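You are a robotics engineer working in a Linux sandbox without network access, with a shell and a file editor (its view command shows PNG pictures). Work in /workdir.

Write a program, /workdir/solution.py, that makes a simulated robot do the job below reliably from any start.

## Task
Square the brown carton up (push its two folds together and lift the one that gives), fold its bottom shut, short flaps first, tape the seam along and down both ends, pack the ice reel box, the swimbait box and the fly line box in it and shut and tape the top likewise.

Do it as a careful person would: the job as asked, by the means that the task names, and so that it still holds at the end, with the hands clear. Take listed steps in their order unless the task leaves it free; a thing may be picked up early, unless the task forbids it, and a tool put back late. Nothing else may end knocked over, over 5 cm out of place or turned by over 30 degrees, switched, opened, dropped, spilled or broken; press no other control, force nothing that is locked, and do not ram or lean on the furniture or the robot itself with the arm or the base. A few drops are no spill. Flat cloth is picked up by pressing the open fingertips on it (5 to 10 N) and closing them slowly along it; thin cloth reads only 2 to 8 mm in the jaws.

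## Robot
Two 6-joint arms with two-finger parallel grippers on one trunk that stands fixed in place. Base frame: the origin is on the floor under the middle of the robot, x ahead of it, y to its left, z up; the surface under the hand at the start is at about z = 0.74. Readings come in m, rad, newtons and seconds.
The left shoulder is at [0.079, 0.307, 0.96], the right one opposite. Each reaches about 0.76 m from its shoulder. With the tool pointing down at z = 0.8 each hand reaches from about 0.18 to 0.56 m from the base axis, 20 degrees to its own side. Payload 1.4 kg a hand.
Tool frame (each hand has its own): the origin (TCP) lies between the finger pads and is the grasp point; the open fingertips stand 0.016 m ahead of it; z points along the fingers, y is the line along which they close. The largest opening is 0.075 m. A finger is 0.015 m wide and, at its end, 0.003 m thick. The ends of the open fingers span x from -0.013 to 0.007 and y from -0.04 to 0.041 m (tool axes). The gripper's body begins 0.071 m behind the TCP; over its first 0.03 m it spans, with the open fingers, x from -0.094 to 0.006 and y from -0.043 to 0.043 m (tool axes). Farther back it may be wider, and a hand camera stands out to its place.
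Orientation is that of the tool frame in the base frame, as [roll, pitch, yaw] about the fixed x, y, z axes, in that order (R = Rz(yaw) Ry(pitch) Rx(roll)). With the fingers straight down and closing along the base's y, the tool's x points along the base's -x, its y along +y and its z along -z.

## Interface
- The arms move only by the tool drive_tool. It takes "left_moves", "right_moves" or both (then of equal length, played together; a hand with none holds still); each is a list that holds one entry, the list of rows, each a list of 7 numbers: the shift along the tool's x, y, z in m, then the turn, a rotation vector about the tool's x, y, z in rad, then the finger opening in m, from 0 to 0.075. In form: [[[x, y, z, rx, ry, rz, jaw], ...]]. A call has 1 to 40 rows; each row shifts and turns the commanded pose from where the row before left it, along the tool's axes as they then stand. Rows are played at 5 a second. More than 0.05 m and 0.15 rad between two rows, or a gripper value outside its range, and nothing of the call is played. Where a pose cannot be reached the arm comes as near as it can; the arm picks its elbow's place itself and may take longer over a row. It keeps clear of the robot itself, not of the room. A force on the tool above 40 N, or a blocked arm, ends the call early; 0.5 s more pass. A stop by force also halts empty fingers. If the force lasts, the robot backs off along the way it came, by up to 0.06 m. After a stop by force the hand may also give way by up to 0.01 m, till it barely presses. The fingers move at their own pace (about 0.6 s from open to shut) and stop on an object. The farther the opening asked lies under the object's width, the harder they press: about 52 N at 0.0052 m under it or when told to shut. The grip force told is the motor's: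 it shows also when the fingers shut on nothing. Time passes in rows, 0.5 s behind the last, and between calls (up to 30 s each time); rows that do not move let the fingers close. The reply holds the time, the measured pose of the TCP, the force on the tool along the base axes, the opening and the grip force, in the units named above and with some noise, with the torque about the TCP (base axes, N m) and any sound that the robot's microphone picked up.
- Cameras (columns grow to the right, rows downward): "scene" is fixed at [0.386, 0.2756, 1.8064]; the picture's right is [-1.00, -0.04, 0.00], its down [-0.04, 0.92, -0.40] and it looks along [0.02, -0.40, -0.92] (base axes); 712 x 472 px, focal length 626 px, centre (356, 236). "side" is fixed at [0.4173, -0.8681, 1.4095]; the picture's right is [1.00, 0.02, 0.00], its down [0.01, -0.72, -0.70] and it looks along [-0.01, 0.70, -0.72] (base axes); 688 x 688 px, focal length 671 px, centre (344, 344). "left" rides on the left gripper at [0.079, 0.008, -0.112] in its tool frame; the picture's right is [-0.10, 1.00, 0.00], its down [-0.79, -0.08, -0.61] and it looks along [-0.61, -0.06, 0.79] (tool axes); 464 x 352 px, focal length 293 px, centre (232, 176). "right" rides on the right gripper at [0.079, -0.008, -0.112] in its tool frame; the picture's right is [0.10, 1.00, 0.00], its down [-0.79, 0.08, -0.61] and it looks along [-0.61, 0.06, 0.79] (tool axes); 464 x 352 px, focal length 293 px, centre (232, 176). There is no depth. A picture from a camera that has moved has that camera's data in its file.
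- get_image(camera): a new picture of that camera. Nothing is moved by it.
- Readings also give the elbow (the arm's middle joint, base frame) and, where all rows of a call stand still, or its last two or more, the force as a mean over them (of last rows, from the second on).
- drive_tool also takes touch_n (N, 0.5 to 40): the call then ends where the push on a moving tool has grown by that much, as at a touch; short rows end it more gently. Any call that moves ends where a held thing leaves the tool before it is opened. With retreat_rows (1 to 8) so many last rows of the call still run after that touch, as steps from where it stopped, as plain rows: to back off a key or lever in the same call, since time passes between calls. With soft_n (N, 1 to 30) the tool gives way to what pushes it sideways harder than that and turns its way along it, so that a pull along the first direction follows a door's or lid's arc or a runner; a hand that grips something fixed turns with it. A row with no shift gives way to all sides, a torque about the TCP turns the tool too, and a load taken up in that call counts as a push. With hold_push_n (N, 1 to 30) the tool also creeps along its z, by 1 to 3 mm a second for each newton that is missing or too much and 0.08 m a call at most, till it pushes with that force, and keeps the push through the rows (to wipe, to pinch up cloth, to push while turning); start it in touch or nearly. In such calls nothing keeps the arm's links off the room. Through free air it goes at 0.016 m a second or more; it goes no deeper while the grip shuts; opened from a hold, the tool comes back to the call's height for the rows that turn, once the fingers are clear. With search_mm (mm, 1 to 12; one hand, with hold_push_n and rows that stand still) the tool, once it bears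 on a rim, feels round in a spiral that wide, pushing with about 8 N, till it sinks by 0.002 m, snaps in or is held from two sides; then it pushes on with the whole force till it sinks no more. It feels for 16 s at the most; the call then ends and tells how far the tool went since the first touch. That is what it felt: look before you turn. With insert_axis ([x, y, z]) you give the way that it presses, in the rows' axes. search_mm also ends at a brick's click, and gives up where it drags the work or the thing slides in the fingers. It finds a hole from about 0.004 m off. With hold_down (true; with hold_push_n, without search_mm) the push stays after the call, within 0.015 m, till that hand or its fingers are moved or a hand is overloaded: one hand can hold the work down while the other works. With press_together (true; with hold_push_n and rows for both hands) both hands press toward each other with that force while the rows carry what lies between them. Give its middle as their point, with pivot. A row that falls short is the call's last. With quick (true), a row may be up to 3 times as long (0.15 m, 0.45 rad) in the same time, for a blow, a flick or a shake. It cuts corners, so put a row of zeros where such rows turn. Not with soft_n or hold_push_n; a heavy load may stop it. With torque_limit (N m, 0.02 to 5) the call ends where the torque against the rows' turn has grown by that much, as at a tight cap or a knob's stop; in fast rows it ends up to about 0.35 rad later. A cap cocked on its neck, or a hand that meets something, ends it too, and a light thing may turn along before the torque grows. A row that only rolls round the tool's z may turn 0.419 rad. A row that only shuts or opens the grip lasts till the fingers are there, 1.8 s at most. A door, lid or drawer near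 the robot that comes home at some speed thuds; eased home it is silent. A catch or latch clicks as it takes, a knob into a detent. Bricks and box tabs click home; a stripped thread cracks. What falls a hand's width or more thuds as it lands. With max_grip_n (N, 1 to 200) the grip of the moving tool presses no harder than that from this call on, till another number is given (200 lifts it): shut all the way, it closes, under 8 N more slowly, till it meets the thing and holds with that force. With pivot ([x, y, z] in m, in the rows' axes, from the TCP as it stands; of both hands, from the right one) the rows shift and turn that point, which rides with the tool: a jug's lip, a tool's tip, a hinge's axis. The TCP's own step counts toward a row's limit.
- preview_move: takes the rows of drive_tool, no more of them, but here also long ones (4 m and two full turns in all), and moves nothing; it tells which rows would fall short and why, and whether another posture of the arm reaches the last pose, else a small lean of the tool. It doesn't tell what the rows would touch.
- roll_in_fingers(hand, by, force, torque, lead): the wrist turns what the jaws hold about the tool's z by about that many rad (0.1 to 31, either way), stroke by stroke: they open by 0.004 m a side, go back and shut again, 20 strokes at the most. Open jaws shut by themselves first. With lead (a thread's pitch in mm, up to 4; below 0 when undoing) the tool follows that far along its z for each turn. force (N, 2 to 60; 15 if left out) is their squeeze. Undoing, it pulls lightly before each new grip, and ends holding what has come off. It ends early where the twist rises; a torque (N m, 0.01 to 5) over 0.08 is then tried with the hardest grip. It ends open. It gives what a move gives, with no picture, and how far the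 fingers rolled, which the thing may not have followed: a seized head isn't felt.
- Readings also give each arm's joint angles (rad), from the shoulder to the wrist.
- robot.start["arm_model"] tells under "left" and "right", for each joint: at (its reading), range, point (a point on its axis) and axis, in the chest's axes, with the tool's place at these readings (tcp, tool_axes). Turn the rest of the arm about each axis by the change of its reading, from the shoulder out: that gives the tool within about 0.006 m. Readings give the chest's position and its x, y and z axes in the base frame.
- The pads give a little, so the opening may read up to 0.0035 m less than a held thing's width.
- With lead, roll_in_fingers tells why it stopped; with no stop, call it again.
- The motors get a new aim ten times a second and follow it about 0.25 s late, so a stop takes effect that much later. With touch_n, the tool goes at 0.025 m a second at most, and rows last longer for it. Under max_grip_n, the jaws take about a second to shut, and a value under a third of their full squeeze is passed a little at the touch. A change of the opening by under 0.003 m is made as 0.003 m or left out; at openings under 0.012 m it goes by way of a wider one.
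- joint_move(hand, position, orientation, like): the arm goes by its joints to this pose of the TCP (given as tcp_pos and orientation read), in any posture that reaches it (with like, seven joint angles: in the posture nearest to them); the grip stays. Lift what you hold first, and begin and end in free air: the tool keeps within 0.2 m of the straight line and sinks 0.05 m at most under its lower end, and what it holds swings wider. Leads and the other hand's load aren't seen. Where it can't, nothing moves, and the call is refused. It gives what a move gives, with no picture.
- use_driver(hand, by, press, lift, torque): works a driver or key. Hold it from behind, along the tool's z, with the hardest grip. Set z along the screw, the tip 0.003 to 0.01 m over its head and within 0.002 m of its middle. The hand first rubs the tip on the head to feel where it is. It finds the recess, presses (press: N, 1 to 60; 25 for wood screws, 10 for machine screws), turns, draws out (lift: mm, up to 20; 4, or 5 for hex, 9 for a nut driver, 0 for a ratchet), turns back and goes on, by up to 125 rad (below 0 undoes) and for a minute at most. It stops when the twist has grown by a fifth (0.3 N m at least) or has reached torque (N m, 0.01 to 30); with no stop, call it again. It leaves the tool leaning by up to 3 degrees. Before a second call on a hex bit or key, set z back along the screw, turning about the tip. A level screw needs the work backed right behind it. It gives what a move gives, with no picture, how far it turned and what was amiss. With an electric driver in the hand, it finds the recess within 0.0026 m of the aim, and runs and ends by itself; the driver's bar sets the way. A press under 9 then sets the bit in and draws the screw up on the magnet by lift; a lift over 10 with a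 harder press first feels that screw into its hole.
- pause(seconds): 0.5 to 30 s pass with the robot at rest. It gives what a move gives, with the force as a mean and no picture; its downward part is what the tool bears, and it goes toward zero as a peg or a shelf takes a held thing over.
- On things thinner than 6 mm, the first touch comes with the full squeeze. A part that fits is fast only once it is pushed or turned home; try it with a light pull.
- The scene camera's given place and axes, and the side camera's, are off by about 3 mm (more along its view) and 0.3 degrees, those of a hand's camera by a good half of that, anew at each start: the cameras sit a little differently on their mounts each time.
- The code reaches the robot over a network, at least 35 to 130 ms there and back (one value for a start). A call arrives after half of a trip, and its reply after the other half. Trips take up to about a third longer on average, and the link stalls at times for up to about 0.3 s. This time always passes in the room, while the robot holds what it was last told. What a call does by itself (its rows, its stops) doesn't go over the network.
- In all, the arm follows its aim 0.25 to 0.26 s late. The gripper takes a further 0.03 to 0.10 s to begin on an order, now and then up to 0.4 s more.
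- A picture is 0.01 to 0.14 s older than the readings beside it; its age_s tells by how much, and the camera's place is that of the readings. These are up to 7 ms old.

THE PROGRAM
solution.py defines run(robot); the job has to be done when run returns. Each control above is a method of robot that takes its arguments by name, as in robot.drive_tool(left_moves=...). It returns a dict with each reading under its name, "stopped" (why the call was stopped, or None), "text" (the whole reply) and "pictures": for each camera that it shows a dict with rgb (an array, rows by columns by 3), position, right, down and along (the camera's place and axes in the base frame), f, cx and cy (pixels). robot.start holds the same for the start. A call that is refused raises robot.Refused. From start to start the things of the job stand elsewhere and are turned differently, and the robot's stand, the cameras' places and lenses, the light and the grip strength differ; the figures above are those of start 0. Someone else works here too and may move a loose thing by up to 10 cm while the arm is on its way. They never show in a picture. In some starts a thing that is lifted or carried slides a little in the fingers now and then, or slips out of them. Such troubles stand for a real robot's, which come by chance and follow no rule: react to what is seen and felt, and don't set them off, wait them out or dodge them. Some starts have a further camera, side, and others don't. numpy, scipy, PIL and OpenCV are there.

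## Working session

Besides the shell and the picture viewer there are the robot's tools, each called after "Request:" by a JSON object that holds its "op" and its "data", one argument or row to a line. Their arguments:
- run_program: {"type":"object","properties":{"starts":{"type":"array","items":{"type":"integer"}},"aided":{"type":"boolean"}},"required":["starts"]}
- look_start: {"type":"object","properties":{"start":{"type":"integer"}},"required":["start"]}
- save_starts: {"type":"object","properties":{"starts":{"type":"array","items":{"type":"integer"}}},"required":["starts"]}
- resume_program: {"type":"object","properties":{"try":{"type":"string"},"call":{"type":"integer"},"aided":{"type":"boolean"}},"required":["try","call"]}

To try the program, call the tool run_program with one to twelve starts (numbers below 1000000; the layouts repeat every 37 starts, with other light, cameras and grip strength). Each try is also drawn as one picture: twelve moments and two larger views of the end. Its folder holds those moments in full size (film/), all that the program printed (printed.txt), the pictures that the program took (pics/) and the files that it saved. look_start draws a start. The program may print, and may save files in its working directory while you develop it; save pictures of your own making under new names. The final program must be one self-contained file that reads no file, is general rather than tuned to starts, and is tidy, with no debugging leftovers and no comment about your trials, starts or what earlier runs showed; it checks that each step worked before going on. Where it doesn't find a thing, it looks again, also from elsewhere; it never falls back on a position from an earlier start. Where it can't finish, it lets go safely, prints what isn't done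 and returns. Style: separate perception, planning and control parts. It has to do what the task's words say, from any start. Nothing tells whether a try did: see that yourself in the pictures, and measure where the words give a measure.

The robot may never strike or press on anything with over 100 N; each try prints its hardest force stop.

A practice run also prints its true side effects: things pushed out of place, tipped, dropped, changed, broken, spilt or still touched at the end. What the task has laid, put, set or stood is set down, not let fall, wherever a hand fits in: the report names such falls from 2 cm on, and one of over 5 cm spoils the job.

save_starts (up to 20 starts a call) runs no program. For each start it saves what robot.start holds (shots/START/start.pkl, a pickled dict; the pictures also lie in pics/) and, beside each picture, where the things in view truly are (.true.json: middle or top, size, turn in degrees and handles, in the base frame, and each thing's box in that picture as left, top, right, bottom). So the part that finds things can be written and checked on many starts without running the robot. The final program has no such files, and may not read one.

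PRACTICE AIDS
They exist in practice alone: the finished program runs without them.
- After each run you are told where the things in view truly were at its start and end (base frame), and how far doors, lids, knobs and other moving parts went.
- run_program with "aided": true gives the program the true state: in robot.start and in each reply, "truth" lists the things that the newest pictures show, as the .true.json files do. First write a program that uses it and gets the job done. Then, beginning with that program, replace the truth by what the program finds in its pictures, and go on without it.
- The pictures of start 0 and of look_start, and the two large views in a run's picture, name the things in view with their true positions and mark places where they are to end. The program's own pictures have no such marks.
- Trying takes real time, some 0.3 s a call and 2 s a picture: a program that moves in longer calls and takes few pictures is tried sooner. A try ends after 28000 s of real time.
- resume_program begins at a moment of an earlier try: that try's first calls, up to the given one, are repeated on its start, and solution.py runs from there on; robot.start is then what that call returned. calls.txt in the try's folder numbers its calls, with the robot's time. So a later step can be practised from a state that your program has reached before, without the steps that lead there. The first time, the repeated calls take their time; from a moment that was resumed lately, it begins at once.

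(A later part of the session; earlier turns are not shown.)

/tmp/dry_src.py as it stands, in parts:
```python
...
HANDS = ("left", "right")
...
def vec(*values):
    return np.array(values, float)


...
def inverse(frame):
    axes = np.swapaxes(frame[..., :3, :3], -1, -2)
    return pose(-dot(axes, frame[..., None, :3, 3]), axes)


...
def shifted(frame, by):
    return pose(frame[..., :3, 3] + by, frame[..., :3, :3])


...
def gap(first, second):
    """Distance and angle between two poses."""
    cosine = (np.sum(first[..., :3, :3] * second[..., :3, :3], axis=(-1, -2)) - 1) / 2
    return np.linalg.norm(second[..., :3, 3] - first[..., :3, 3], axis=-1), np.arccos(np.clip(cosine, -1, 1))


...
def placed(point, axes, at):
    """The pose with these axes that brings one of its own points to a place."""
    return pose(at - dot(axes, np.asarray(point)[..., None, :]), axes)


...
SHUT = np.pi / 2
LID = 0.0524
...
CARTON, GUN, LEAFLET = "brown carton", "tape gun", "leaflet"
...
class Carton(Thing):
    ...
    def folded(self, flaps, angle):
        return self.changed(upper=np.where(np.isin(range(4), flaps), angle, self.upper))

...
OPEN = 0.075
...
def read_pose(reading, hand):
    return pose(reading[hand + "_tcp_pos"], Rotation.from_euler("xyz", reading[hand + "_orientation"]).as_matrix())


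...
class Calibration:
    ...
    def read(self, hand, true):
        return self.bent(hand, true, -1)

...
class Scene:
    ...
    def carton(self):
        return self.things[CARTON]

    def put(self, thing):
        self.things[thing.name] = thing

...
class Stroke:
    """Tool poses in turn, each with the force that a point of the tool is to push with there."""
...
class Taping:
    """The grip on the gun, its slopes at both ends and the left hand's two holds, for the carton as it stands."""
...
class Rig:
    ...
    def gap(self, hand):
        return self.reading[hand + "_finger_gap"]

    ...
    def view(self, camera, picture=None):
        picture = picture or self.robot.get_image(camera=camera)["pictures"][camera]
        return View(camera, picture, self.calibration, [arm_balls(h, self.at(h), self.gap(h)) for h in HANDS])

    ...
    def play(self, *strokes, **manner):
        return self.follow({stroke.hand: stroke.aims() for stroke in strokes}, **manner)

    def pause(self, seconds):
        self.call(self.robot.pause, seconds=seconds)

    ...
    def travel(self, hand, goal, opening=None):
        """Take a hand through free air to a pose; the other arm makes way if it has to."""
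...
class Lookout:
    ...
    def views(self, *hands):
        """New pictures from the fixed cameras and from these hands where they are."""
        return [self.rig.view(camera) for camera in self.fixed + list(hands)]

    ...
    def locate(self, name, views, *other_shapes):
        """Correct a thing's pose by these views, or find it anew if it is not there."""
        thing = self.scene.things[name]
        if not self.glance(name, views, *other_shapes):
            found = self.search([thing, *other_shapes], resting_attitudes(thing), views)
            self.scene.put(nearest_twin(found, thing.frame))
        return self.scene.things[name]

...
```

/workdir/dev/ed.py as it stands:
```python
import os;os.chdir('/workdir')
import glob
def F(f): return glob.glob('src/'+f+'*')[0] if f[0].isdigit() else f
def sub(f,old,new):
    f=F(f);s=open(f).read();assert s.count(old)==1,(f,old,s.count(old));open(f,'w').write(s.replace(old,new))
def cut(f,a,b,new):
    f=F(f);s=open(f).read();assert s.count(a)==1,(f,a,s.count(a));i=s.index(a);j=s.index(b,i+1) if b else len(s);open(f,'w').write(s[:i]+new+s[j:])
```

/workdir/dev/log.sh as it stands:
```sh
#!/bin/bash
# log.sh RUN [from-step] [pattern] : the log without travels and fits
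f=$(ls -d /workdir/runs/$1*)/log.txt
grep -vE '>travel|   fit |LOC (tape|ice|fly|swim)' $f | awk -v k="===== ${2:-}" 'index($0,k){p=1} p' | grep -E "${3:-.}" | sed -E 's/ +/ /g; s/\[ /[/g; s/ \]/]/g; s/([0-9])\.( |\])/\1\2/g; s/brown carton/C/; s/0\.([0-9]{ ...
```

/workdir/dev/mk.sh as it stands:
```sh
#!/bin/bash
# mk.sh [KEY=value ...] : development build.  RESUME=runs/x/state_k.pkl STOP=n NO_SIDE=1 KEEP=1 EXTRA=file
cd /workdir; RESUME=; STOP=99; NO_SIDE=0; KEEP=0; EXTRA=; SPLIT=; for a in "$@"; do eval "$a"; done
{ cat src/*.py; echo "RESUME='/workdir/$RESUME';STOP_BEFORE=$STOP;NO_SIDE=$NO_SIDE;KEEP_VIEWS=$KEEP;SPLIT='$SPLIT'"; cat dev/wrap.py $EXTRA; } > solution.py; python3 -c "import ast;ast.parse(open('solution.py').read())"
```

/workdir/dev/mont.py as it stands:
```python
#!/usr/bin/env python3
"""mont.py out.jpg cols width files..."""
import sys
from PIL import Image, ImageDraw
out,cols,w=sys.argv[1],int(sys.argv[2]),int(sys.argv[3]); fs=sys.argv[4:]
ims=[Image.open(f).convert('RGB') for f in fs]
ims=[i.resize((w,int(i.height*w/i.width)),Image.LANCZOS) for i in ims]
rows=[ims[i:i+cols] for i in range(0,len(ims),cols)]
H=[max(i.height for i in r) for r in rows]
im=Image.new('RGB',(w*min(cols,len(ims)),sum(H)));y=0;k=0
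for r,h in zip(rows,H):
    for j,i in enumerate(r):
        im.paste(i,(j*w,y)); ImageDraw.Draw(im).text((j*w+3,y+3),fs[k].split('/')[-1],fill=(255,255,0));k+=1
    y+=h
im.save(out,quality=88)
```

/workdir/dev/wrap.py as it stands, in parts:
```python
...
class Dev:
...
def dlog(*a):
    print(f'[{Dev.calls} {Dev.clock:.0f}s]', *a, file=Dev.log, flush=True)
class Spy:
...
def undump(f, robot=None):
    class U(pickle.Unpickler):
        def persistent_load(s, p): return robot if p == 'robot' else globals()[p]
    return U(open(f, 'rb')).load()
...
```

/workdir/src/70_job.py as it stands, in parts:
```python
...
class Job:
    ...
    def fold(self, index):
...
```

```bash
cd /workdir && dev/log.sh 050_start7 6 | grep -v 'find ' | sed -E 's/ t( -?[0-9]+\??){4} @/ @/' | head -100
```

```text
[246 448s] ===== 6 folding the bottoms long flaps real=1
[253 464s] LOC C (.417,-.200,.867,-40) [sc, si, le, ri] err[0.6 4.8 1] +2.8d lean-4.2 up[92 92 -6 -5] w87? b 90 93 -1 0 @.470,-.150,.866 y137 t90
[254 468s] fold:2366 | l[.476 -.124 .971] e[11 2 18] 4.3d F[0 2 10] g0 f5:fbf+0 | r[.357 -.264 .916] e[-5 -3 -5] 2.3d F[-2 -2 -1] g0 f0:bw-5 f4:bbf+0 w87? b 90 90 8 0 @.470,-.149,.866 y137 t90
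[255 470s] fold:2366 | l[.462 -.137 .967] e[12 4 12] 3.4d F[2 5 4] g0 f5:fbf-1 | r[.357 -.264 .917] e[-5 -3 -5] 2.3d F[-3 -2 0] g0 f0:bw-5 f4:bbf+0 w87? b 90 90 22 0 @.469,-.148,.866 y138 t90
[256 471s] fold:2366 | l[.448 -.148 .961] e[10 7 8] 3.2d F[2 6 2] g0 f5:fbf0 | r[.357 -.265 .917] e[-5 -3 -5] 2.3d F[-2 -4 -1] g0 f0:bw-6 f4:bbf+1 w87? b 90 90 36 0 @.466,-.144,.868 y139 t91
[257 472s] fold:2366 | l[0.44 -.154 .957] e[14 13 11] 4.3d F[4 4 3] g0 f0:fbf-4 | r[.356 -.265 .916] e[-5 -3 -5] 2.0d F[-3 -5 0] g0 f0:bw-5 f4:bbf+0 w87? b 90 90 43 0 @.464,-.143,.870 y140 t91
[258 473s] fold:2366 | l[.436 -.156 .951] e[17 16 15] 5.8d F[5 4 6] g0 f0:fbf-4 | r[.355 -.266 .916] e[-4 -3 -4] 1.7d F[-4 -3 0] g0 f0:bw-5 f4:bbf+0 w87? b 90 90 48 0 @.462,-.144,.866 y140 t90
[259 474s] fold:2366 | l[.434 -.158 .948] e[18 12 21] 6.8d F[3 2 10] g0 f1:fbf-4 | r[.355 -.266 .916] e[-3 -2 -2] 1.2d F[-1 -2 1] g0 f0:bw-5 f4:bbf+1 w87? b 90 90 53 0 @.462,-.144,.866 y140 t90
[260 476s] fold:2366 | l[.433 -.161 .943] e[18 9 26] 7.4d F[0 2 12] g0 f1:fbf-4 | r[.354 -.266 .915] e[-1 0 -1] 0.6d F[0 -1 1] g0 f1:bw-6 f4:bbf+1 w87? b 90 90 62 0 @.462,-.145,.866 y140 t90
[261 480s] pause (4,) w87? b 90 90 65 0 @.462,-.145,.866 y140 t90
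[262 482s] fold:2369 | l[.437 -.162 .951] e[7 9 5] 3.6d F[2 0 4] g0 f1:fbf-1 | r[.353 -.267 .914] e[-2 0 -1] 0.6d F[-1 -1 0] g0 f0:bw-6 f4:bbf+1 w87? b 90 90 53 0 @.464,-.149,.866 y139 t90
[263 482s] fold:2369 | l[.439 -.161 .954] e[4 5 1] 1.9d F[1 1 1] g0 f0:fbf+1 | r[.353 -.267 .914] e[-2 0 -1] 0.6d F[-1 0 1] g0 f0:bw-6 f4:bbf+1 w87? b 90 90 50 0 @.464,-.149,.866 y139 t90
[264 484s] fold:2369 | l[.442 -.158 .961] e[2 2 0] 0.8d F[2 -2 1] g0 | r[.353 -.267 .914] e[-1 0 -1] 0.6d F[-1 0 0] g0 f0:bw-6 f4:bbf+1 w87? b 90 90 44 0 @.463,-.148,.866 y140 t90
[265 485s] fold:2369 | l[.441 -.159 1.003] e[1 1 1] 0.5d F[-1 2 -1] g0 | r[.336 -0.29 .914] e[1 0 -1] 0.4d F[-1 1 0] g0 w87? b 90 90 35 0 @.461,-.148,.866 y140 t90
[274 498s] LOC C (.413,-.202,.867,-40) [le, ri, sc, si] err[3.8 3.1 1] -0.0d lean-2.8 up[92 92 35 0] w87 b 90 90 35 0 @.461,-.148,.866 y140 t90
[274 498s] FLAPS (.413,-.201,.867,-40) err[3.5 3.3 1] +0.0d lean-2.7 up[94 107 35 0] w87 b 90 90 35 0 @.461,-.148,.866 y140 t90
[280 509s] LOC C (.415,-.202,.867,-40) [sc, si, ri, le] err[6.9 1.1 1] +0.2d lean-4.3 up[94 107 39 -4] w87? b 90 90 35 0 @.461,-.148,.866 y140 t90
[281 513s] fold:2366 | r[.361 -.284 .979] e[-7 -6 3] 2.4d F[-3 -2 2] g0 f2:bbf-1 | l[.459 -.129 .908] e[9 5 -4] 2.7d F[0 4 -2] g0 w87? b 90 90 35 9 @.459,-.149,.866 y141 t90
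[282 515s] fold:2366 | r[.371 -.272 0.98] e[-11 -11 2] 3.8d F[-3 -6 1] g0 f2:bbf-5 | l[.459 -.129 .909] e[10 5 -4] 2.8d F[3 5 0] g0 w87? b 90 90 35 18 @.459,-.149,.866 y141 t89
[283 516s] fold:2366 | r[.382 -.257 .978] e[-11 -12 3] 3.9d F[-4 -4 2] g0 f2:bbf-6 | l[0.46 -.128 .909] e[10 6 -3] 2.9d F[3 5 0] g0 w87? b 90 90 35 30 @.459,-.149,.866 y141 t87
[284 517s] fold:2366 | r[.388 -.247 .973] e[-13 -14 4] 4.5d F[-4 -5 3] g0 f2:bbf-6 | l[.461 -.128 .908] e[10 5 -4] 2.5d F[0 4 0] g0 w87? b 90 90 35 38 @.460,-.148,.866 y141 t89
[285 518s] fold:2366 | r[0.39 -.242 .967] e[-14 -16 6] 5.3d F[-4 -4 4] g0 f2:bbf-6 | l[.462 -.128 .908] e[7 4 -3] 1.9d F[0 3 -2] g0 w87? b 90 90 35 46 @.461,-.148,.866 y141 t90
[286 519s] fold:2366 | r[.395 -.236 .957] e[-10 -13 7] 3.8d F[-2 -2 5] g0 f0:bbf-4 | l[.462 -.127 .908] e[4 2 -2] 1.0d F[0 2 -1] g0 w87? b 90 90 35 60 @.461,-.147,.866 y141 t90
[287 520s] fold:2366 | r[.398 -.231 .943] e[-5 -9 5] 2.3d F[-2 -1 6] g0 f0:bbf-6 f8:fbf+1 | l[.465 -.127 0.91] e[1 0 1] 0.1d F[-1 1 0] g0 w87? b 90 90 35 77 @.461,-.147,.866 y141 t90
[288 525s] pause (4,) w87? b 90 90 35 77 @.461,-.147,.866 y141 t90
[289 526s] fold:2369 | r[.396 -.235 .951] e[-3 -3 0] 1.0d F[-1 0 2] g0 f0:bbf-6 | l[.467 -.125 .909] e[0 0 1] 0.4d F[1 0 0] g0 w87? b 90 90 35 69 @.461,-.147,.866 y141 t90
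[290 527s] fold:2369 | r[.393 -0.24 .962] e[-2 -3 0] 0.9d F[-1 0 0] g0 f0:bbf-6 | l[.467 -.125 .909] e[0 0 1] 0.4d F[1 0 1] g0 w87? b 90 90 35 55 @.461,-.147,.866 y141 t90
[291 528s] fold:2369 | r[.388 -.246 .971] e[0 -1 -1] 0.3d F[1 1 1] g0 f0:bbf-6 | l[.467 -.125 .909] e[0 0 1] 0.4d F[0 1 0] g0 w87? b 90 90 35 43 @.461,-.147,.866 y141 t90
[292 530s] fold:2369 | r[.389 -.246 1.011] e[1 0 -1] 0.5d F[0 0 0] g0 | l[.487 -.103 0.91] e[2 -1 2] 0.1d F[-2 1 0] g0 w87? b 90 90 35 43 @.461,-.147,.866 y141 t90
[301 536s] LOC C (.412,-.202,.867,-39) [ri, le, sc, si] err[1.4 3.2 1] -0.0d lean-1.9 up[94 107 36 46] w87 b 90 90 35 43 @.461,-.147,.866 y141 t90
[301 536s] FLAPS (.412,-.202,.867,-39) err[1.5 3.3 1] -0.0d lean-1.8 up[86 29 36 46] w87 b 90 90 35 43 @.461,-.147,.866 y141 t90
[302 540s] pause (0.5,) w87 b 90 90 35 43 @.461,-.147,.866 y141 t90
[302 540s] ===== 7 taping the bottom real=119
[307 550s] take_gun:2388 | r[.327 -.618 .762] e[0 0 1] 0.3d F[-1 1 0] g55 w87 b 90 90 35 43 @.461,-.147,.866 y141 t90
[308 552s] fingers right 21.8mm 56.2N
[309 554s] take_gun:2394 | r[.327 -.619 .791] e[-8 1 -8] 2.8d F[0 0 -5] g22 held[-4 1 0] w87 b 90 90 35 43 @.461,-.147,.866 y141 t90
[316 576s] LOC C (.410,-.202,.867,-39) [sc, si, le] err[0.4 1.9 1] +0.8d lean-3.5 up[86 29 35 46] w87? b 90 90 35 43 @.461,-.147,.866 y141 t90
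[317 579s] tape:2440 | l[.354 -.158 .976] e[0 -1 5] 1.0d F[0 0 3] g75 f1:bbf+2 w87? b 90 90 44 43 @.460,-.147,.866 y141 t90
[318 581s] tape:2440 | l[.353 -.157 .959] e[6 -11 24] 6.3d F[0 0 6] g60 f1:bbf-2 w87? b 90 90 57 57 @.458,-.149,.866 y141 t90
[319 583s] tape:2440 | l[.349 -.155 .934] e[10 -21 37] 10.1d F[0 0 9] g40 f1:bbf-2 f1:fbf-1 w87? b 90 90 83 82 @.457,-.149,.866 y141 t90
[320 585s] tape:2440 | l[.351 -.155 0.92] e[24 -41 67] 18.2d F[0 0 18] g30 f4:bbf-4 f1:rbf-4 f4:fbf-4 w87? b 90 90 90 90 @.457,-.149,.866 y141 t90
[323 585s] LOC C (.408,-.205,.867,-38) [sc, si, le] err[1.3 2 1] +0.7d lean-3.7 up[90 90 90 90] w88 b 90 90 90 90 @.457,-.149,.866 y141 t90
[324 595s] ! [heard: rip, rip]
[325 600s] ! [heard: rip, rip, rip]
[325 600s] tape:2443 | r[.435 -.219 1.115] e[10 -1 17] 6.1d F[2 -1 6] g22 H19:bbf-4 H18:fbf-5 H18:lbf-1 held[-3 0 -5] w87 b 90 90 90 90 @.456,-.143,.866 y143 t90
[326 602s] tape:2444 | l[.348 -0.16 .976] e[-2 0 -5] 0.7d F[0 0 -1] g30 w87 b 90 90 90 90 @.456,-.143,.866 y143 t90
[329 616s] ! [heard: rip, rip, rip, rip]
[330 618s] tape:2446 | r[.206 -.037 1.051] e[-4 2 -8] 2.1d F[0 0 -3] g22 H21:bbf+3 H21:rbf+3 held[-4 3 -3] w87 b 90 90 90 90 @.456,-.143,.866 y143 t90
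[332 625s] tape:2448 | l[.432 -.166 .918] e[-5 -17 46] 10.2d F[0 1 18] g0 f4:fbf-6 w87 b 90 90 90 90 @.455,-.144,.866 y143 t90
[333 629s] ! [heard: rip, rip]
[333 629s] tape:2449 | r[.219 -.051 1.006] e[-9 18 -5] 9.1d F[-5 4 -3] g22 H17:rw-13 H17:rbf+1 held[-6 5 -4] w87 b 90 90 90 90 @.455,-.144,.866 y143 t90
[334 634s] ! [heard: snap]
[334 634s] tape:2450 | r[.234 -.058 1.052] e[-5 -1 -12] 2.6d F[0 0 -5] g22 held[-2 5 -4] w87 b 90 90 90 90 @.456,-.144,.866 y143 t90
[335 636s] tape:2451 | l[.433 -.168 .959] e[-4 -4 -5] 0.8d F[0 0 -2] g0 f1:fbf-2 w87 b 90 90 90 90 @.456,-.148,.896 y143 t87
[338 651s] ! [heard: thud, stopped in row 6 (right hand): the held thing left the tool; the commanded pose is now the measured one]
PRINT trying again: stopped in row 6 (right hand): the held thing left the tool; the commanded pose is now the measured one
[341 655s] LOC C (.437,-.105,.867,-22) [sc, si] err[1.3 3.4 1] -0.3d lean-3.3 up[90 90 90 90] w87? b 90? 90? 90? 90? @.468,-.039,.866 y158 t90
[342 659s] withdraw:2009 | r[.096 -.541 1.107] e[-2 1 -1] 0.7d F[-1 2 -1] g0 w87? b 90? 90? 90? 90? @.468,-.039,.866 y158 t90
[345 664s] LOC C (.437,-.105,.867,-22) [sc, si] err[1.3 3.3 1] -0.3d lean-3.3 up[90 90 90 90] w87? b 90? 90? 90? 90? @.468,-.039,.866 y158 t90
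[346 668s] withdraw:2009 | r[.091 -.542 1.106] e[-2 0 -1] 0.6d F[0 2 -2] g0 w87? b 90? 90? 90? 90? @.468,-.039,.866 y158 t90
[349 673s] LOC C (.437,-.105,.867,-22) [sc, si] err[1.3 3.4 1] -0.3d lean-3.3 up[90 90 90 90] w87? b 90? 90? 90? 90? @.468,-.039,.866 y158 t90
[350 676s] withdraw:2009 | r[.094 -.541 1.106] e[-2 0 -1] 0.8d F[1 0 0] g0 w87? b 90? 90? 90? 90? @.468,-.039,.866 y158 t90
[353 681s] LOC C (.437,-.105,.867,-22) [sc, si] err[1.3 3.3 1] -0.3d lean-3.3 up[90 90 90 90] w87? b 90? 90? 90? 90? @.468,-.039,.866 y158 t90
[354 684s] withdraw:2009 | r[.092 -.541 1.106] e[-2 0 0] 0.8d F[1 1 -1] g0 w87? b 90? 90? 90? 90? @.468,-.039,.866 y158 t90
[357 689s] LOC C (.437,-.105,.867,-22) [sc, si] err[1.3 3.4 1] -0.4d lean-3.3 up[90 90 90 90] w87? b 90? 90? 90? 90? @.468,-.039,.866 y158 t90
PRINT trying again: too many attempts have failed
[358 692s] withdraw:2009 | r[.093 -.542 1.108] e[-2 1 -1] 0.9d F[-1 1 -2] g0 w87? b 90? 90? 90? 90? @.468,-.039,.866 y158 t90
[361 697s] LOC C (.437,-.105,.867,-22) [sc, si] err[1.3 3.3 1] -0.3d lean-3.3 up[90 90 90 90] w87? b 90? 90? 90? 90? @.468,-.039,.866 y158 t90
[362 700s] withdraw:2009 | r[.094 -0.54 1.106] e[-1 2 -3] 1.1d F[0 2 -2] g0 w87? b 90? 90? 90? 90? @.468,-.039,.866 y158 t90
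[365 705s] LOC C (.437,-.105,.867,-22) [sc, si] err[1.4 3.3 1] -0.3d lean-3.3 up[90 90 90 90] w87? b 90? 90? 90? 90? @.468,-.039,.866 y158 t90
[366 708s] withdraw:2009 | r[.094 -0.54 1.104] e[-2 -1 -2] 0.8d F[0 0 -1] g0 w87? b 90? 90? 90? 90? @.468,-.039,.866 y158 t90
[369 713s] LOC C (.437,-.105,.867,-22) [sc, si] err[1.3 3.4 1] -0.3d lean-3.3 up[90 90 90 90] w87? b 90? 90? 90? 90? @.468,-.039,.866 y158 t90
[370 716s] withdraw:2009 | r[.093 -.541 1.105] e[-2 1 -1] 0.5d F[0 2 -1] g0 w87? b 90? 90? 90? 90? @.468,-.039,.866 y158 t90
[373 722s] LOC C (.437,-.105,.867,-22) [sc, si] err[1.3 3.3 1] -0.3d lean-3.3 up[90 90 90 90] w87? b 90? 90? 90? 90? @.468,-.039,.866 y158 t90
[374 725s] withdraw:2009 | r[.094 -.541 1.105] e[-2 0 -2] 0.8d F[0 0 0] g0 w87? b 90? 90? 90? 90? @.468,-.039,.866 y158 t90
[377 730s] LOC C (.437,-.105,.867,-22) [sc, si] err[1.3 3.3 1] -0.3d lean-3.3 up[90 90 90 90] w87? b 90? 90? 90? 90? @.468,-.039,.866 y158 t90
PRINT trying again: too many attempts have failed
[378 732s] withdraw:2009 | r[.092 -0.54 1.107] e[-1 0 1] 0.7d F[1 1 -1] g0 w87? b 90? 90? 90? 90? @.468,-.039,.866 y158 t90
[381 737s] LOC C (.437,-.105,.867,-22) [sc, si] err[1.3 3.4 1] -0.3d lean-3.3 up[90 90 90 90] w87? b 90? 90? 90? 90? @.468,-.039,.866 y158 t90
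[382 741s] withdraw:2009 | r[.093 -.541 1.108] e[-2 1 -2] 0.8d F[0 1 -1] g0 w87? b 90? 90? 90? 90? @.468,-.039,.866 y158 t90
[385 746s] LOC C (.437,-.105,.867,-22) [sc, si] err[1.3 3.3 1] -0.3d lean-3.3 up[90 90 90 90] w87? b 90? 90? 90? 90? @.468,-.039,.866 y158 t90
[386 749s] withdraw:2009 | r[.095 -.543 1.104] e[-2 -1 0] 0.9d F[0 1 -1] g0 w87? b 90? 90? 90? 90? @.468,-.039,.866 y158 t90
[389 754s] LOC C (.437,-.105,.867,-22) [sc, si] err[1.3 3.4 1] -0.3d lean-3.3 up[90 90 90 90] w87? b 90? 90? 90? 90? @.468,-.039,.866 y158 t90
[390 757s] withdraw:2009 | r[.092 -0.54 1.107] e[-4 0 0] 0.7d F[0 2 -2] g0 w87? b 90? 90? 90? 90? @.468,-.039,.866 y158 t90
[393 762s] LOC C (.437,-.105,.867,-22) [sc, si] err[1.3 3.4 1] -0.3d lean-3.3 up[90 90 90 90] w87? b 90? 90? 90? 90? @.468,-.039,.866 y158 t90
[394 766s] withdraw:2009 | r[.091 -.541 1.107] e[0 -2 -1] 0.8d F[0 1 -1] g0 w87? b 90? 90? 90? 90? @.468,-.039,.866 y158 t90
[397 770s] LOC C (.437,-.105,.867,-22) [sc, si] err[1.3 3.3 1] -0.4d lean-3.3 up[90 90 90 90] w87? b 90? 90? 90? 90? @.468,-.039,.866 y158 t90
PRINT trying again: too many attempts have failed
[398 773s] withdraw:2009 | r[.096 -.543 1.106] e[-2 0 -1] 0.9d F[0 2 -1] g0 w87? b 90? 90? 90? 90? @.468,-.039,.866 y158 t90
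[401 778s] LOC C (.437,-.105,.867,-22) [sc, si] err[1.3 3.4 1] -0.3d lean-3.3 up[90 90 90 90] w87? b 90? 90? 90? 90? @.468,-.039,.866 y158 t90
Traceback (most recent call last):
 File "solution.py", line 2630, in run
 try: step()
 ~~~~^^
 File "solution.py", line 2430, in seal
 self.achieve(lambda: self.taped, self.tape)
 ~~~~~~~~~~~~^^^^^^^^^^^^^^^^^^^^^^^^^^^^^^^
 File "solution.py", line 2182, in achieve
 raise Mishap("too many attempts have failed")
<run_path>.Mishap: too many attempts have failed
```

View /workdir/runs/050_start7/film.png

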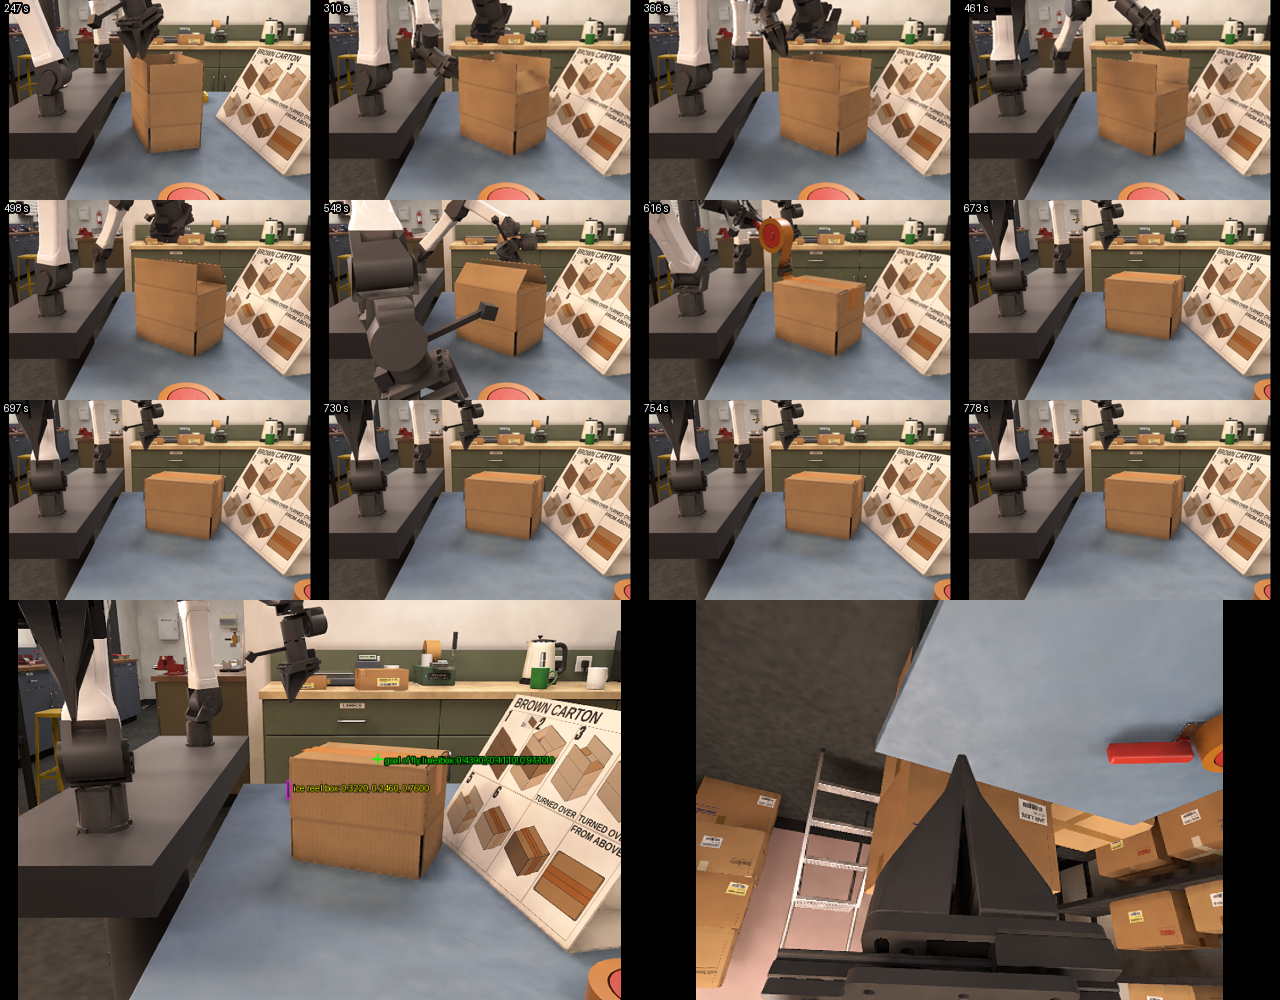

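```bash
cd /workdir && grep -E '^\[(30[3-9]|31[0-6]|32[4-9]|33[0-9]|34[0-2]) ' runs/050_start7/log.txt | grep -v 'fit ' | sed -E 's/ +/ /g' | cut -c1-260; ls runs/050_start7/pics | tail -70 | head -40 | tr '\n' ' '; sed -n '320,340p' runs/050_start7/calls.txt | cut -c1-200
```

```text
[303 548s] approach:2197>travel | r[ 0.326 -0.62 0.823] e[ 0. -1. 2.] 0.3d F[-0. 1. -0.] g55 
[306 548s] LOC tape gun (0.368,-0.593,0.769,11) ['sc', 'si', 'ri'] err[3.7 2.6 0. ] +0.5d tilt0 
[307 550s] take_gun:2388 | r[ 0.327 -0.618 0.762] e[0. 0. 1.] 0.3d F[-1. 1. 0.] g55 w87 b 90 90 35 43 t -0 0 2 1 @0.461,-0.147,0.866 y141 t90
[308 552s] fingers right 21.8mm 56.2N
[309 554s] take_gun:2394 | r[ 0.327 -0.619 0.791] e[-8. 1. -8.] 2.8d F[ 0. 0. -5.] g22 held[-4. 1. -0.] w87 b 90 90 35 43 t -0 0 2 1 @0.461,-0.147,0.866 y141 t90
[311 569s] tape:2436>travel | r[ 0.552 -0.306 1.055] e[-6. -0. -8.] 3.6d F[ 1. 0. -4.] g22 held[-4. 3. -4.] 
[312 575s] approach:2197>travel | l[ 0.359 -0.156 1.006] e[ 3. -0. 4.] 0.6d F[ 0. -1. -0.] g75 
[313 576s] approach:2197>travel | l[ 0.355 -0.156 1.001] e[-1. -1. -0.] 0.2d F[-1. -0. 0.] g75 
[316 576s] find brown carton 208 310 0.67 3
[316 576s] LOC brown carton (0.410,-0.202,0.867,-39) ['sc', 'si', 'le'] err[0.4 1.9 1. ] +0.8d lean-3.5 up[86. 29. 35. 46.] w87? b 90 90 35 43 t -0 0 2? 1 @0.461,-0.147,0.866 y141 t90
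[324 595s] ! ['heard: rip, rip']
[325 600s] ! ['heard: rip, rip, rip']
[325 600s] tape:2443 | r[ 0.435 -0.219 1.115] e[10. -1. 17.] 6.1d F[ 2. -1. 6.] g22 H19:bbf-4 H18:fbf-5 H18:lbf-1 held[-3. 0. -5.] w87 b 90 90 90 90 t -0 0 2? 1 @0.456,-0.143,0.866 y143 t90
[326 602s] tape:2444 | l[ 0.348 -0.16 0.976] e[-2. -0. -5.] 0.7d F[ 0. 0. -1.] g30 w87 b 90 90 90 90 t -0 0 2? 1 @0.456,-0.143,0.866 y143 t90
[327 606s] tape:2445>travel | l[0.263 0.444 0.963] e[-3. 3. 3.] 0.9d F[ 1. -0. -1.] g30 
[328 607s] tape:2445>travel | l[0.266 0.441 0.96 ] e[-1. -0. -0.] 0.5d F[-1. -0. -1.] g30 
[329 616s] ! ['heard: rip, rip, rip, rip']
[330 618s] tape:2446 | r[ 0.206 -0.037 1.051] e[-4. 2. -8.] 2.1d F[ 0. -0. -3.] g22 H21:bbf+3 H21:rbf+3 held[-4. 3. -3.] w87 b 90 90 90 90 t -0? 0 2? 1 @0.456,-0.143,0.866 y143 t90
[331 622s] tape:2447>travel | l[ 0.436 -0.166 0.962] e[-1. -2. -1.] 0.4d F[-2. 1. -1.] g0 
[332 625s] tape:2448 | l[ 0.432 -0.166 0.918] e[ -5. -17. 46.] 10.2d F[-0. 1. 18.] g0 f4:fbf-6 w87 b 90 90 90 90 t -0 0 2? 1 @0.455,-0.144,0.866 y143 t90
[333 629s] ! ['heard: rip, rip']
[333 629s] tape:2449 | r[ 0.219 -0.051 1.006] e[-9. 18. -5.] 9.1d F[-5. 4. -3.] g22 H17:rw-13 H17:rbf+1 held[-6. 5. -4.] w87 b 90 90 90 90 t -0 0 2? 1 @0.455,-0.144,0.866 y143 t90
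[334 634s] ! ['heard: snap']
[334 634s] tape:2450 | r[ 0.234 -0.058 1.052] e[ -5. -1. -12.] 2.6d F[ 0. -0. -5.] g22 held[-2. 5. -4.] w87 b 90 90 90 90 t -0 0 2? 1 @0.456,-0.144,0.866 y143 t90
[335 636s] tape:2451 | l[ 0.433 -0.168 0.959] e[-4. -4. -5.] 0.8d F[-0. 0. -2.] g0 f1:fbf-2 w87 b 90 90 90 90 t -0 0 2? 1 @0.456,-0.148,0.896 y143 t87
[336 640s] tape:2452>travel | l[0.268 0.439 0.96 ] e[ 2. -2. 0.] 0.3d F[1. 0. 1.] g0 
[338 651s] ! ['heard: thud', 'stopped in row 6 (right hand): the held thing left the tool; the commanded pose is now the measured one']
[339 655s] recover:2187>travel | r[ 0.135 -0.488 1.042] e[ 3. -0. 0.] 0.5d F[ 1. -0. 0.] g0 
[341 655s] find brown carton 240 276 0.87 2
[341 655s] LOC brown carton (0.437,-0.105,0.867,-22) ['sc', 'si'] err[1.3 3.4 1. ] -0.3d lean-3.3 up[90. 90. 90. 90.] w87? b 90? 90? 90? 90? t 0? -0? 2? 1? @0.468,-0.039,0.866 y158 t90
[341 655s] find tape gun 67 69 0.97 2
[341 655s] LOC tape gun (0.626,-0.594,0.769,32) ['sc', 'si'] err[3.6 3.2 0. ] +0.9d tilt0 (stale)
[341 655s] find ice reel box 6 28 0.21 2
[341 655s] LOC ice reel box (0.324,0.251,0.760,-159) ['sc', 'si'] err[1.5 5.1 0. ] -1.1d tilt0 
[341 655s] LOC fly line box (0.541,0.223,0.757,91) ['sc', 'si'] err[-5. 4.9 0.5] -0.4d tilt0 
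[341 655s] LOC swimbait box (0.444,0.251,0.755,-92) ['sc', 'si'] err[-3.2 7.8 0. ] +0.4d tilt0 
[342 659s] withdraw:2009 | r[ 0.096 -0.541 1.107] e[-2. 1. -1.] 0.7d F[-1. 2. -1.] g0 w87? b 90? 90? 90? 90? t 0? -0? 2? 1? @0.468,-0.039,0.866 y158 t90
363_scene.json 363_scene.png 364_side.json 364_side.png 365_left.json 365_left.png 384_scene.json 384_scene.png 385_side.json 385_side.png 388_scene.json 388_scene.png 389_side.json 389_side.png 392_scene.json 392_scene.png 393_side.json 393_side.png 396_scene.json 396_scene.png 397_side.json 397_side.png 400_scene.json 400_scene.png 401_side.json 401_side.png 404_scene.json 404_scene.png 405_side.json 405_side.png 408_scene.json 408_scene.png 409_side.json 409_side.png 412_scene.json 412_scene.png 413_side.json 413_side.png 416_scene.json 416_scene.png 320 585.1 s drive_tool
321 585.2 s get_image
322 585.3 s get_image
323 585.5 s get_image
324 594.6 s drive_tool
325 599.6 s drive_tool
326 602.2 s drive_tool
327 606.5 s drive_tool
328 607.4 s drive_tool
329 616.0 s drive_tool
330 618.0 s drive_tool
331 622.5 s drive_tool
332 625.1 s drive_tool
333 628.7 s drive_tool
334 633.9 s drive_tool
335 635.9 s drive_tool
336 640.1 s drive_tool
337 648.9 s drive_tool
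338 650.8 s drive_tool
339 655.2 s drive_tool
340 655.3 s get_image
```

```bash
cd /workdir && python3 dev/mont.py v/a.png 2 700 runs/050_start7/pics/384_scene.png runs/050_start7/pics/385_side.png runs/050_start7/pics/363_scene.png runs/050_start7/film/06_616s.png; cat runs/050_start7/printed.txt | head -20; ls runs/050_start7; cat src/47_plan_gun.py
```

```text
state 049_start7/state_6.pkl 0.001
trying again: stopped in row 6 (right hand): the held thing left the tool; the commanded pose is now the measured one
trying again: the arms find no way to move the carton
trying again: the arms find no way to move the carton
trying again: the arms find no way to move the carton
trying again: the arms find no way to move the carton
trying again: too many attempts have failed
trying again: the arms find no way to move the carton
trying again: the arms find no way to move the carton
trying again: the arms find no way to move the carton
trying again: the arms find no way to move the carton
trying again: too many attempts have failed
trying again: the arms find no way to move the carton
trying again: the arms find no way to move the carton
trying again: the arms find no way to move the carton
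trying again: the arms find no way to move the carton
trying again: too many attempts have failed
FAILED 7 taping the bottom ^^^^^^
  File "solution.py", line 2182, in achieve
    raise Mishap("too many attempts have failed")
calls.txt
film
film.png
fits.pkl
log.txt
pics
printed.txt
solution.py
state_6.key
state_6.pkl
state_7.key
state_7.pkl
# ----------------------------------------------------------------------------------------------
# Planning: taking the tape gun up and laying it down. It is the right hand's tool
# ----------------------------------------------------------------------------------------------

GUN_OPENING, GUN_HOVER = 0.055, 0.06


def gun_grip(camera, along, rake):
    """Tool poses in the gun's frame that take the handle from the hub's side; camera is 1 where that is at the nose."""
    camera, along = np.asarray(camera)[..., None], np.asarray(along)[..., None]
    return pose(along * X + HANDLE[1] * Y - 0.008 * Z, tool_axes(swung(-Z, X, rake), camera * swung(X, Z, rake)))


def gun_grips():
    """All grips on the handle that keep off the roll, and how much speaks against each."""
    camera, along, rake = grid(vec(-1, 1), vec(-0.115, -0.09, -0.075, -0.045), np.arange(-40, 41, 10) * DEG)
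    grips = gun_grip(camera, along, rake)
    hand = np.vstack([FINGER_BALLS + (0, GUN_OPENING / 2, 0, 0), PALM_BALLS])
    keep = clearance(moved_balls(grips, hand), tape_gun().solids[1:]) > 0.002
    return grips[keep], (np.abs(along + 0.045) + 0.05 * np.abs(rake))[keep]


def gun_worth(scene, frames, grips):
    """The worth of taking or leaving the gun at these poses with these grips."""
    tools = (frames @ grips).reshape(-1, 4, 4)
    score = worth("right", [tools, shifted(tools, GUN_HOVER * Z)], GUN_OPENING, scene.blocks(GUN))
    return np.where(clearance(arm_balls("right", tools, GUN_OPENING), [TABLE_BLOCK]) > -0.001, score, 0)


def gun_spots(scene, frames, room):
    """Those poses at which the gun lies on the table and clear of other things."""
    balls = moved_balls(frames, scene.things[GUN].load(pose()))
    free = clearance(balls, scene.blocks(GUN) + TRUNK) > room
    return frames[free & (scene.inland(apply(frames, [ROLL, ROLLER, HANDLE])).min(axis=1) > 0.01)]


def gun_stands(scene, home, grip):
    """Poses beside the work from which the gun can be taken with this grip, the best first."""
    spots = spots_in((0.27, 0.56), (-0.62, -0.39), 0.025)
    frames = gun_spots(scene, scattered(home, spots, np.arange(0, 101, 12) * DEG), 0.03)
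    distance, angle = gap(frames, home)
    score = gun_worth(scene, frames, grip)
    rating = np.minimum(score, 0.22) - 0.3 * distance - 0.03 * angle - np.maximum(frames[:, 1, 3] + 0.46, 0)
    order = np.argsort(-rating)
    return frames[order[score[order] > 2 * LEAST][:60]]


def plan_gun_shift(scene, goals):
    """A grip with which the gun can be taken where it is and laid down at one of the goals; and that goal."""
    grips, costs = gun_grips()
    score = np.minimum(gun_worth(scene, scene.things[GUN].frame, grips),
                       gun_worth(scene, goals[:, None], grips).reshape(len(goals), len(grips)))
    rating = 1 + np.minimum(score, 0.2) - costs - 0.001 * np.arange(len(goals))[:, None]
    goal, grip = best(np.append(np.where(score > LEAST, rating, 0), np.zeros((1, len(grips))), axis=0), "move the " + GUN)
    return grips[grip], goals[goal]
```

View /workdir/v/a.png

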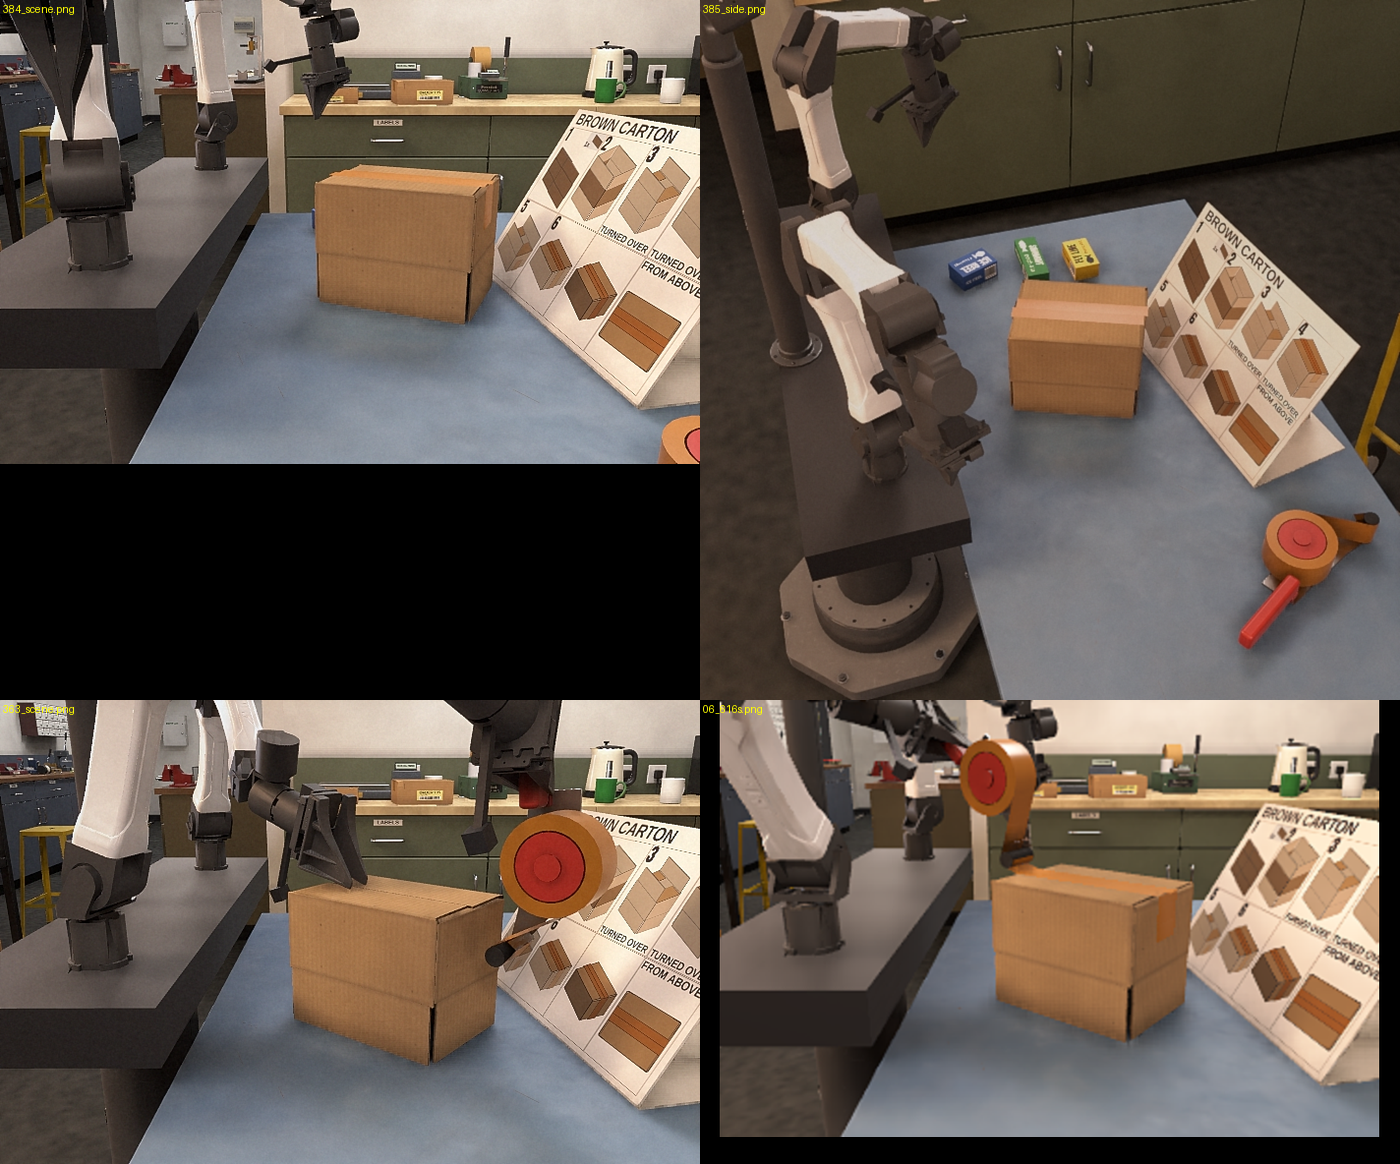

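```bash
cd /workdir
cat >> dev/wrap.py <<'EOF'
def revive(robot, f):
    """For experiments at any call: the job of an earlier state, with the hands where they are now."""
    Dev.log = open('log.txt', 'w'); spy = Spy(robot)
    job, _, _, truth = undump('/workdir/runs/' + f, spy); Dev.truth = {**truth, **Dev.truth}; Dev.job = job; rig = job.rig
    rig.reading = robot.start if 'left_tcp_pos' in robot.start else spy.pause(seconds=.5)
    rig.sent = {h: read_pose(rig.reading, h) for h in HANDS}
    rig.openings = {h: 0 if rig.reading[h + '_gripper_force'] > 2 else min(rig.gap(h), OPEN) for h in HANDS}
    return job
EOF
mkdir -p exp; cat > exp/h1.py <<'EOF'
def run(robot):
    job = revive(robot, '050_start7/state_7.pkl'); rig = job.rig; scene = job.scene
    taping = Taping(scene); rig.held['right'] = GUN, taping.grip
    scene.put(scene.carton.folded(range(4), SHUT))
    job.lookout.locate(CARTON, job.lookout.views())
    tool, point = taping.holds[1]; c = inverse(taping.carton.frame) @ tool
    dlog('hold', c, point)
    for x, y, push, opening in [(.06, .05, 17, 0), (0, .05, 10, 0), (0, .05, 17, .03), (0, .05, 17, 0)]:
        t = scene.carton.frame @ placed(point, c[:3, :3], vec(x, y, LID))
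        dlog('TEST', x, y, push, opening)
        rig.travel('left', shifted(t, .035 * Z), opening)
        rig.play(Stroke('left', [t, t], -vec(0, push)[:, None] * Z, point), speed=.05)
        rig.pause(4); rig.view('side'); rig.view('scene')
        rig.play(Stroke('left', [t, shifted(t, .02 * Z)], (0, 0, 0), point), speed=.05)
        rig.view('side'); rig.view('scene'); rig.pause(.5)
        if Dev.truth[CARTON]['centre'][2] > .87: break
EOF
dev/mk.sh EXTRA=exp/h1.py
```

```text
(no output)
```

Request:
{"op": "resume_program", "data": {
  "try": "050_start7",
  "call": 330,
  "aided": true
}}

```text
start 7: the program crashed; ended at 619 s after 2 calls; force stops 0; side effects: order gun is still touched; picture: runs/051_start7/film.png
truly, at the start (base frame, m): ice reel box middle [0.281, 0.12, 0.76], turned 81.0 degrees; brown carton inside top [0.281, -0.25, 0.818], turned -47.0 degrees; swimbait box middle [0.391, 0.06, 0.755], turned -91.0 degrees; fly line box middle [0.483, 0.015, 0.757], turned 31.0 degrees; brown carton back wall middle [0.416, -0.329, 0.751], turned to 178.0 degrees (shut 90.0, open 0.0); brown carton back bottom flap middle [0.351, -0.39, 0.751], turned to 0.0 degrees (shut 90.0, open 0.0); brown carton right wall middle [0.44, -0.355, 0.744], turned to 2.0 degrees (shut 90.0, open 0.0); brown carton right bottom flap middle [0.378, -0.413, 0.744], turned to -0.0 degrees (shut 90.0, open 0.0); brown carton back top flap middle [0.481, -0.268, 0.751], turned to 0.0 degrees (shut 90.0, open 0.0); brown carton front bottom flap middle [0.249, -0.28, 0.742], turned to 0.0 degrees (shut 90.0, open 0.0); brown carton left wall middle [0.29, -0.194, 0.748], turned to 2.0 degrees (shut 90.0, open 0.0); brown carton right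 top flap middle [0.502, -0.296, 0.744], turned to -0.0 degrees (shut 90.0, open 0.0); brown carton left bottom flap middle [0.228, -0.252, 0.748], turned to 0.0 degrees (shut 90.0, open 0.0); brown carton front top flap middle [0.378, -0.159, 0.742], turned to 0.0 degrees (shut 90.0, open 0.0); brown carton left top flap middle [0.352, -0.136, 0.748], turned to 0.0 degrees (shut 90.0, open 0.0); red tape gun middle [0.364, -0.596, 0.769], turned 10.0 degrees
truly, at the end (base frame, m): brown carton middle [0.456, -0.143, 0.866], turned 143.0 degrees; ice reel box middle [0.322, 0.246, 0.76], turned -158.0 degrees; brown carton inside top [0.41, -0.205, 0.911], turned 143.0 degrees; swimbait box middle [0.447, 0.243, 0.755], turned -92.0 degrees; fly line box middle [0.546, 0.218, 0.757], turned 91.0 degrees; red tape gun middle [0.231, -0.069, 1.035], turned -36.0 degrees; brown carton right bottom flap middle [0.347, -0.16, 0.913], turned to 90.1 degrees (shut 90.0, open 0.0); brown carton right wall middle [0.318, -0.136, 0.866], turned to 87.4 degrees (shut 90.0, open 0.0); brown carton back bottom flap middle [0.381, -0.232, 0.917], turned to 90.3 degrees (shut 90.0, open 0.0); brown carton front bottom flap middle [0.433, -0.174, 0.917], turned to 90.3 degrees (shut 90.0, open 0.0); brown carton right top flap middle [0.318, -0.135, 0.782], turned to 0.0 degrees (shut 90.0, open 0.0); brown carton back wall middle [0.358, -0.262, 0.866], turned to 92.6 degrees (shut 90.0, open 0.0); brown carton left bottom flap middle [0.467, -0.246, 0.913], turned to 90.2 degrees (shut 90.0, open 0.0); brown carton back top flap middle [0.359, -0.262, 0.778], turned to 0.7 degrees (shut 90.0, open 0.0); brown carton front top flap middle [0.455, -0.144, 0.778], turned to 1.5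 degrees (shut 90.0, open 0.0); brown carton left wall middle [0.496, -0.27, 0.866], turned to 87.4 degrees (shut 90.0, open 0.0)
truly, parts that move: brown carton back wall turns from 90 (shut) to 0 (open) degrees: 178 at the start, 91.8 to 178 on the way, 92.6 at the end; brown carton back bottom flap turns from 90 (shut) to 0 (open) degrees: 0 at the start, -0.2 to 90.3 on the way, 90.3 at the end; brown carton right wall turns from 90 (shut) to 0 (open) degrees: 2 at the start, 2 to 88.2 on the way, 87.4 at the end; brown carton right bottom flap turns from 90 (shut) to 0 (open) degrees: -0 at the start, -0 to 92.7 on the way, 90.1 at the end; brown carton back top flap turns from 90 (shut) to 0 (open) degrees: 0 at the start, -0.1 to 4.1 on the way, 0.7 at the end; brown carton front bottom flap turns from 90 (shut) to 0 (open) degrees: 0 at the start, -1.4 to 90.3 on the way, 90.3 at the end; brown carton left wall turns from 90 (shut) to 0 (open) degrees: 2 at the start, 2 to 88.2 on the way, 87.4 at the end; brown carton right top flap turns from 90 (shut) to 0 (open) degrees: -0 at the start, -0 to -0 on the way, 0 at the end
Traceback (most recent call last):
  File "solution.py", line 2657, in run
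    rig.travel('left', shifted(t, .035 * Z), opening)
    ~~~~~~~~~~^^^^^^^^^^^^^^^^^^^^^^^^^^^^^^^^^^^^^^^
  File "solution.py", line 1977, in travel
    raise Mishap(f"the {hand} arm finds no free way")
<run_path>.Mishap: the left arm finds no free way
```

```bash
cd /workdir && cat runs/051_start7/log.txt | tail -8; python3 - <<'EOF'
exec(open('/workdir/dev/ed.py').read())
sub('exp/h1.py',"[(.06, .05, 17, 0), (0, .05, 10, 0), (0, .05, 17, .03), (0, .05, 17, 0)]","[(0, .05, 10, 0), (0, .045, 17, .03), (-.05, .05, 17, 0), (0, .05, 14, 0), (0, .05, 17, 0), (0, .04, 17, 0)]")
sub('exp/h1.py',"        rig.travel('left', shifted(t, .035 * Z), opening)\n","        try: rig.travel('left', shifted(t, .035 * Z), opening)\n        except Mishap: continue\n")
EOF
dev/mk.sh EXTRA=exp/h1.py
```

```text
[2 618s]    fit brown carton 286 310 0.92
[2 618s] LOC brown carton (0.408,-0.200,0.867,-36) ['sc', 'si'] err[1. 2. 1.] +0.4d lean-3.6 up[90. 90. 90. 90.]  w87 b 90 90 90 90 t -0? 0 2 1 @0.456,-0.143,0.866 y143 t90
[2 618s] hold [[-0.836  0.285  0.47  -0.002]
 [-0.285  0.507 -0.814  0.05 ]
 [-0.47  -0.814 -0.342  0.061]
 [ 0.     0.     0.     1.   ]] [0.007 0.    0.016]
[2 618s] TEST 0.06 0.05 17 0
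```

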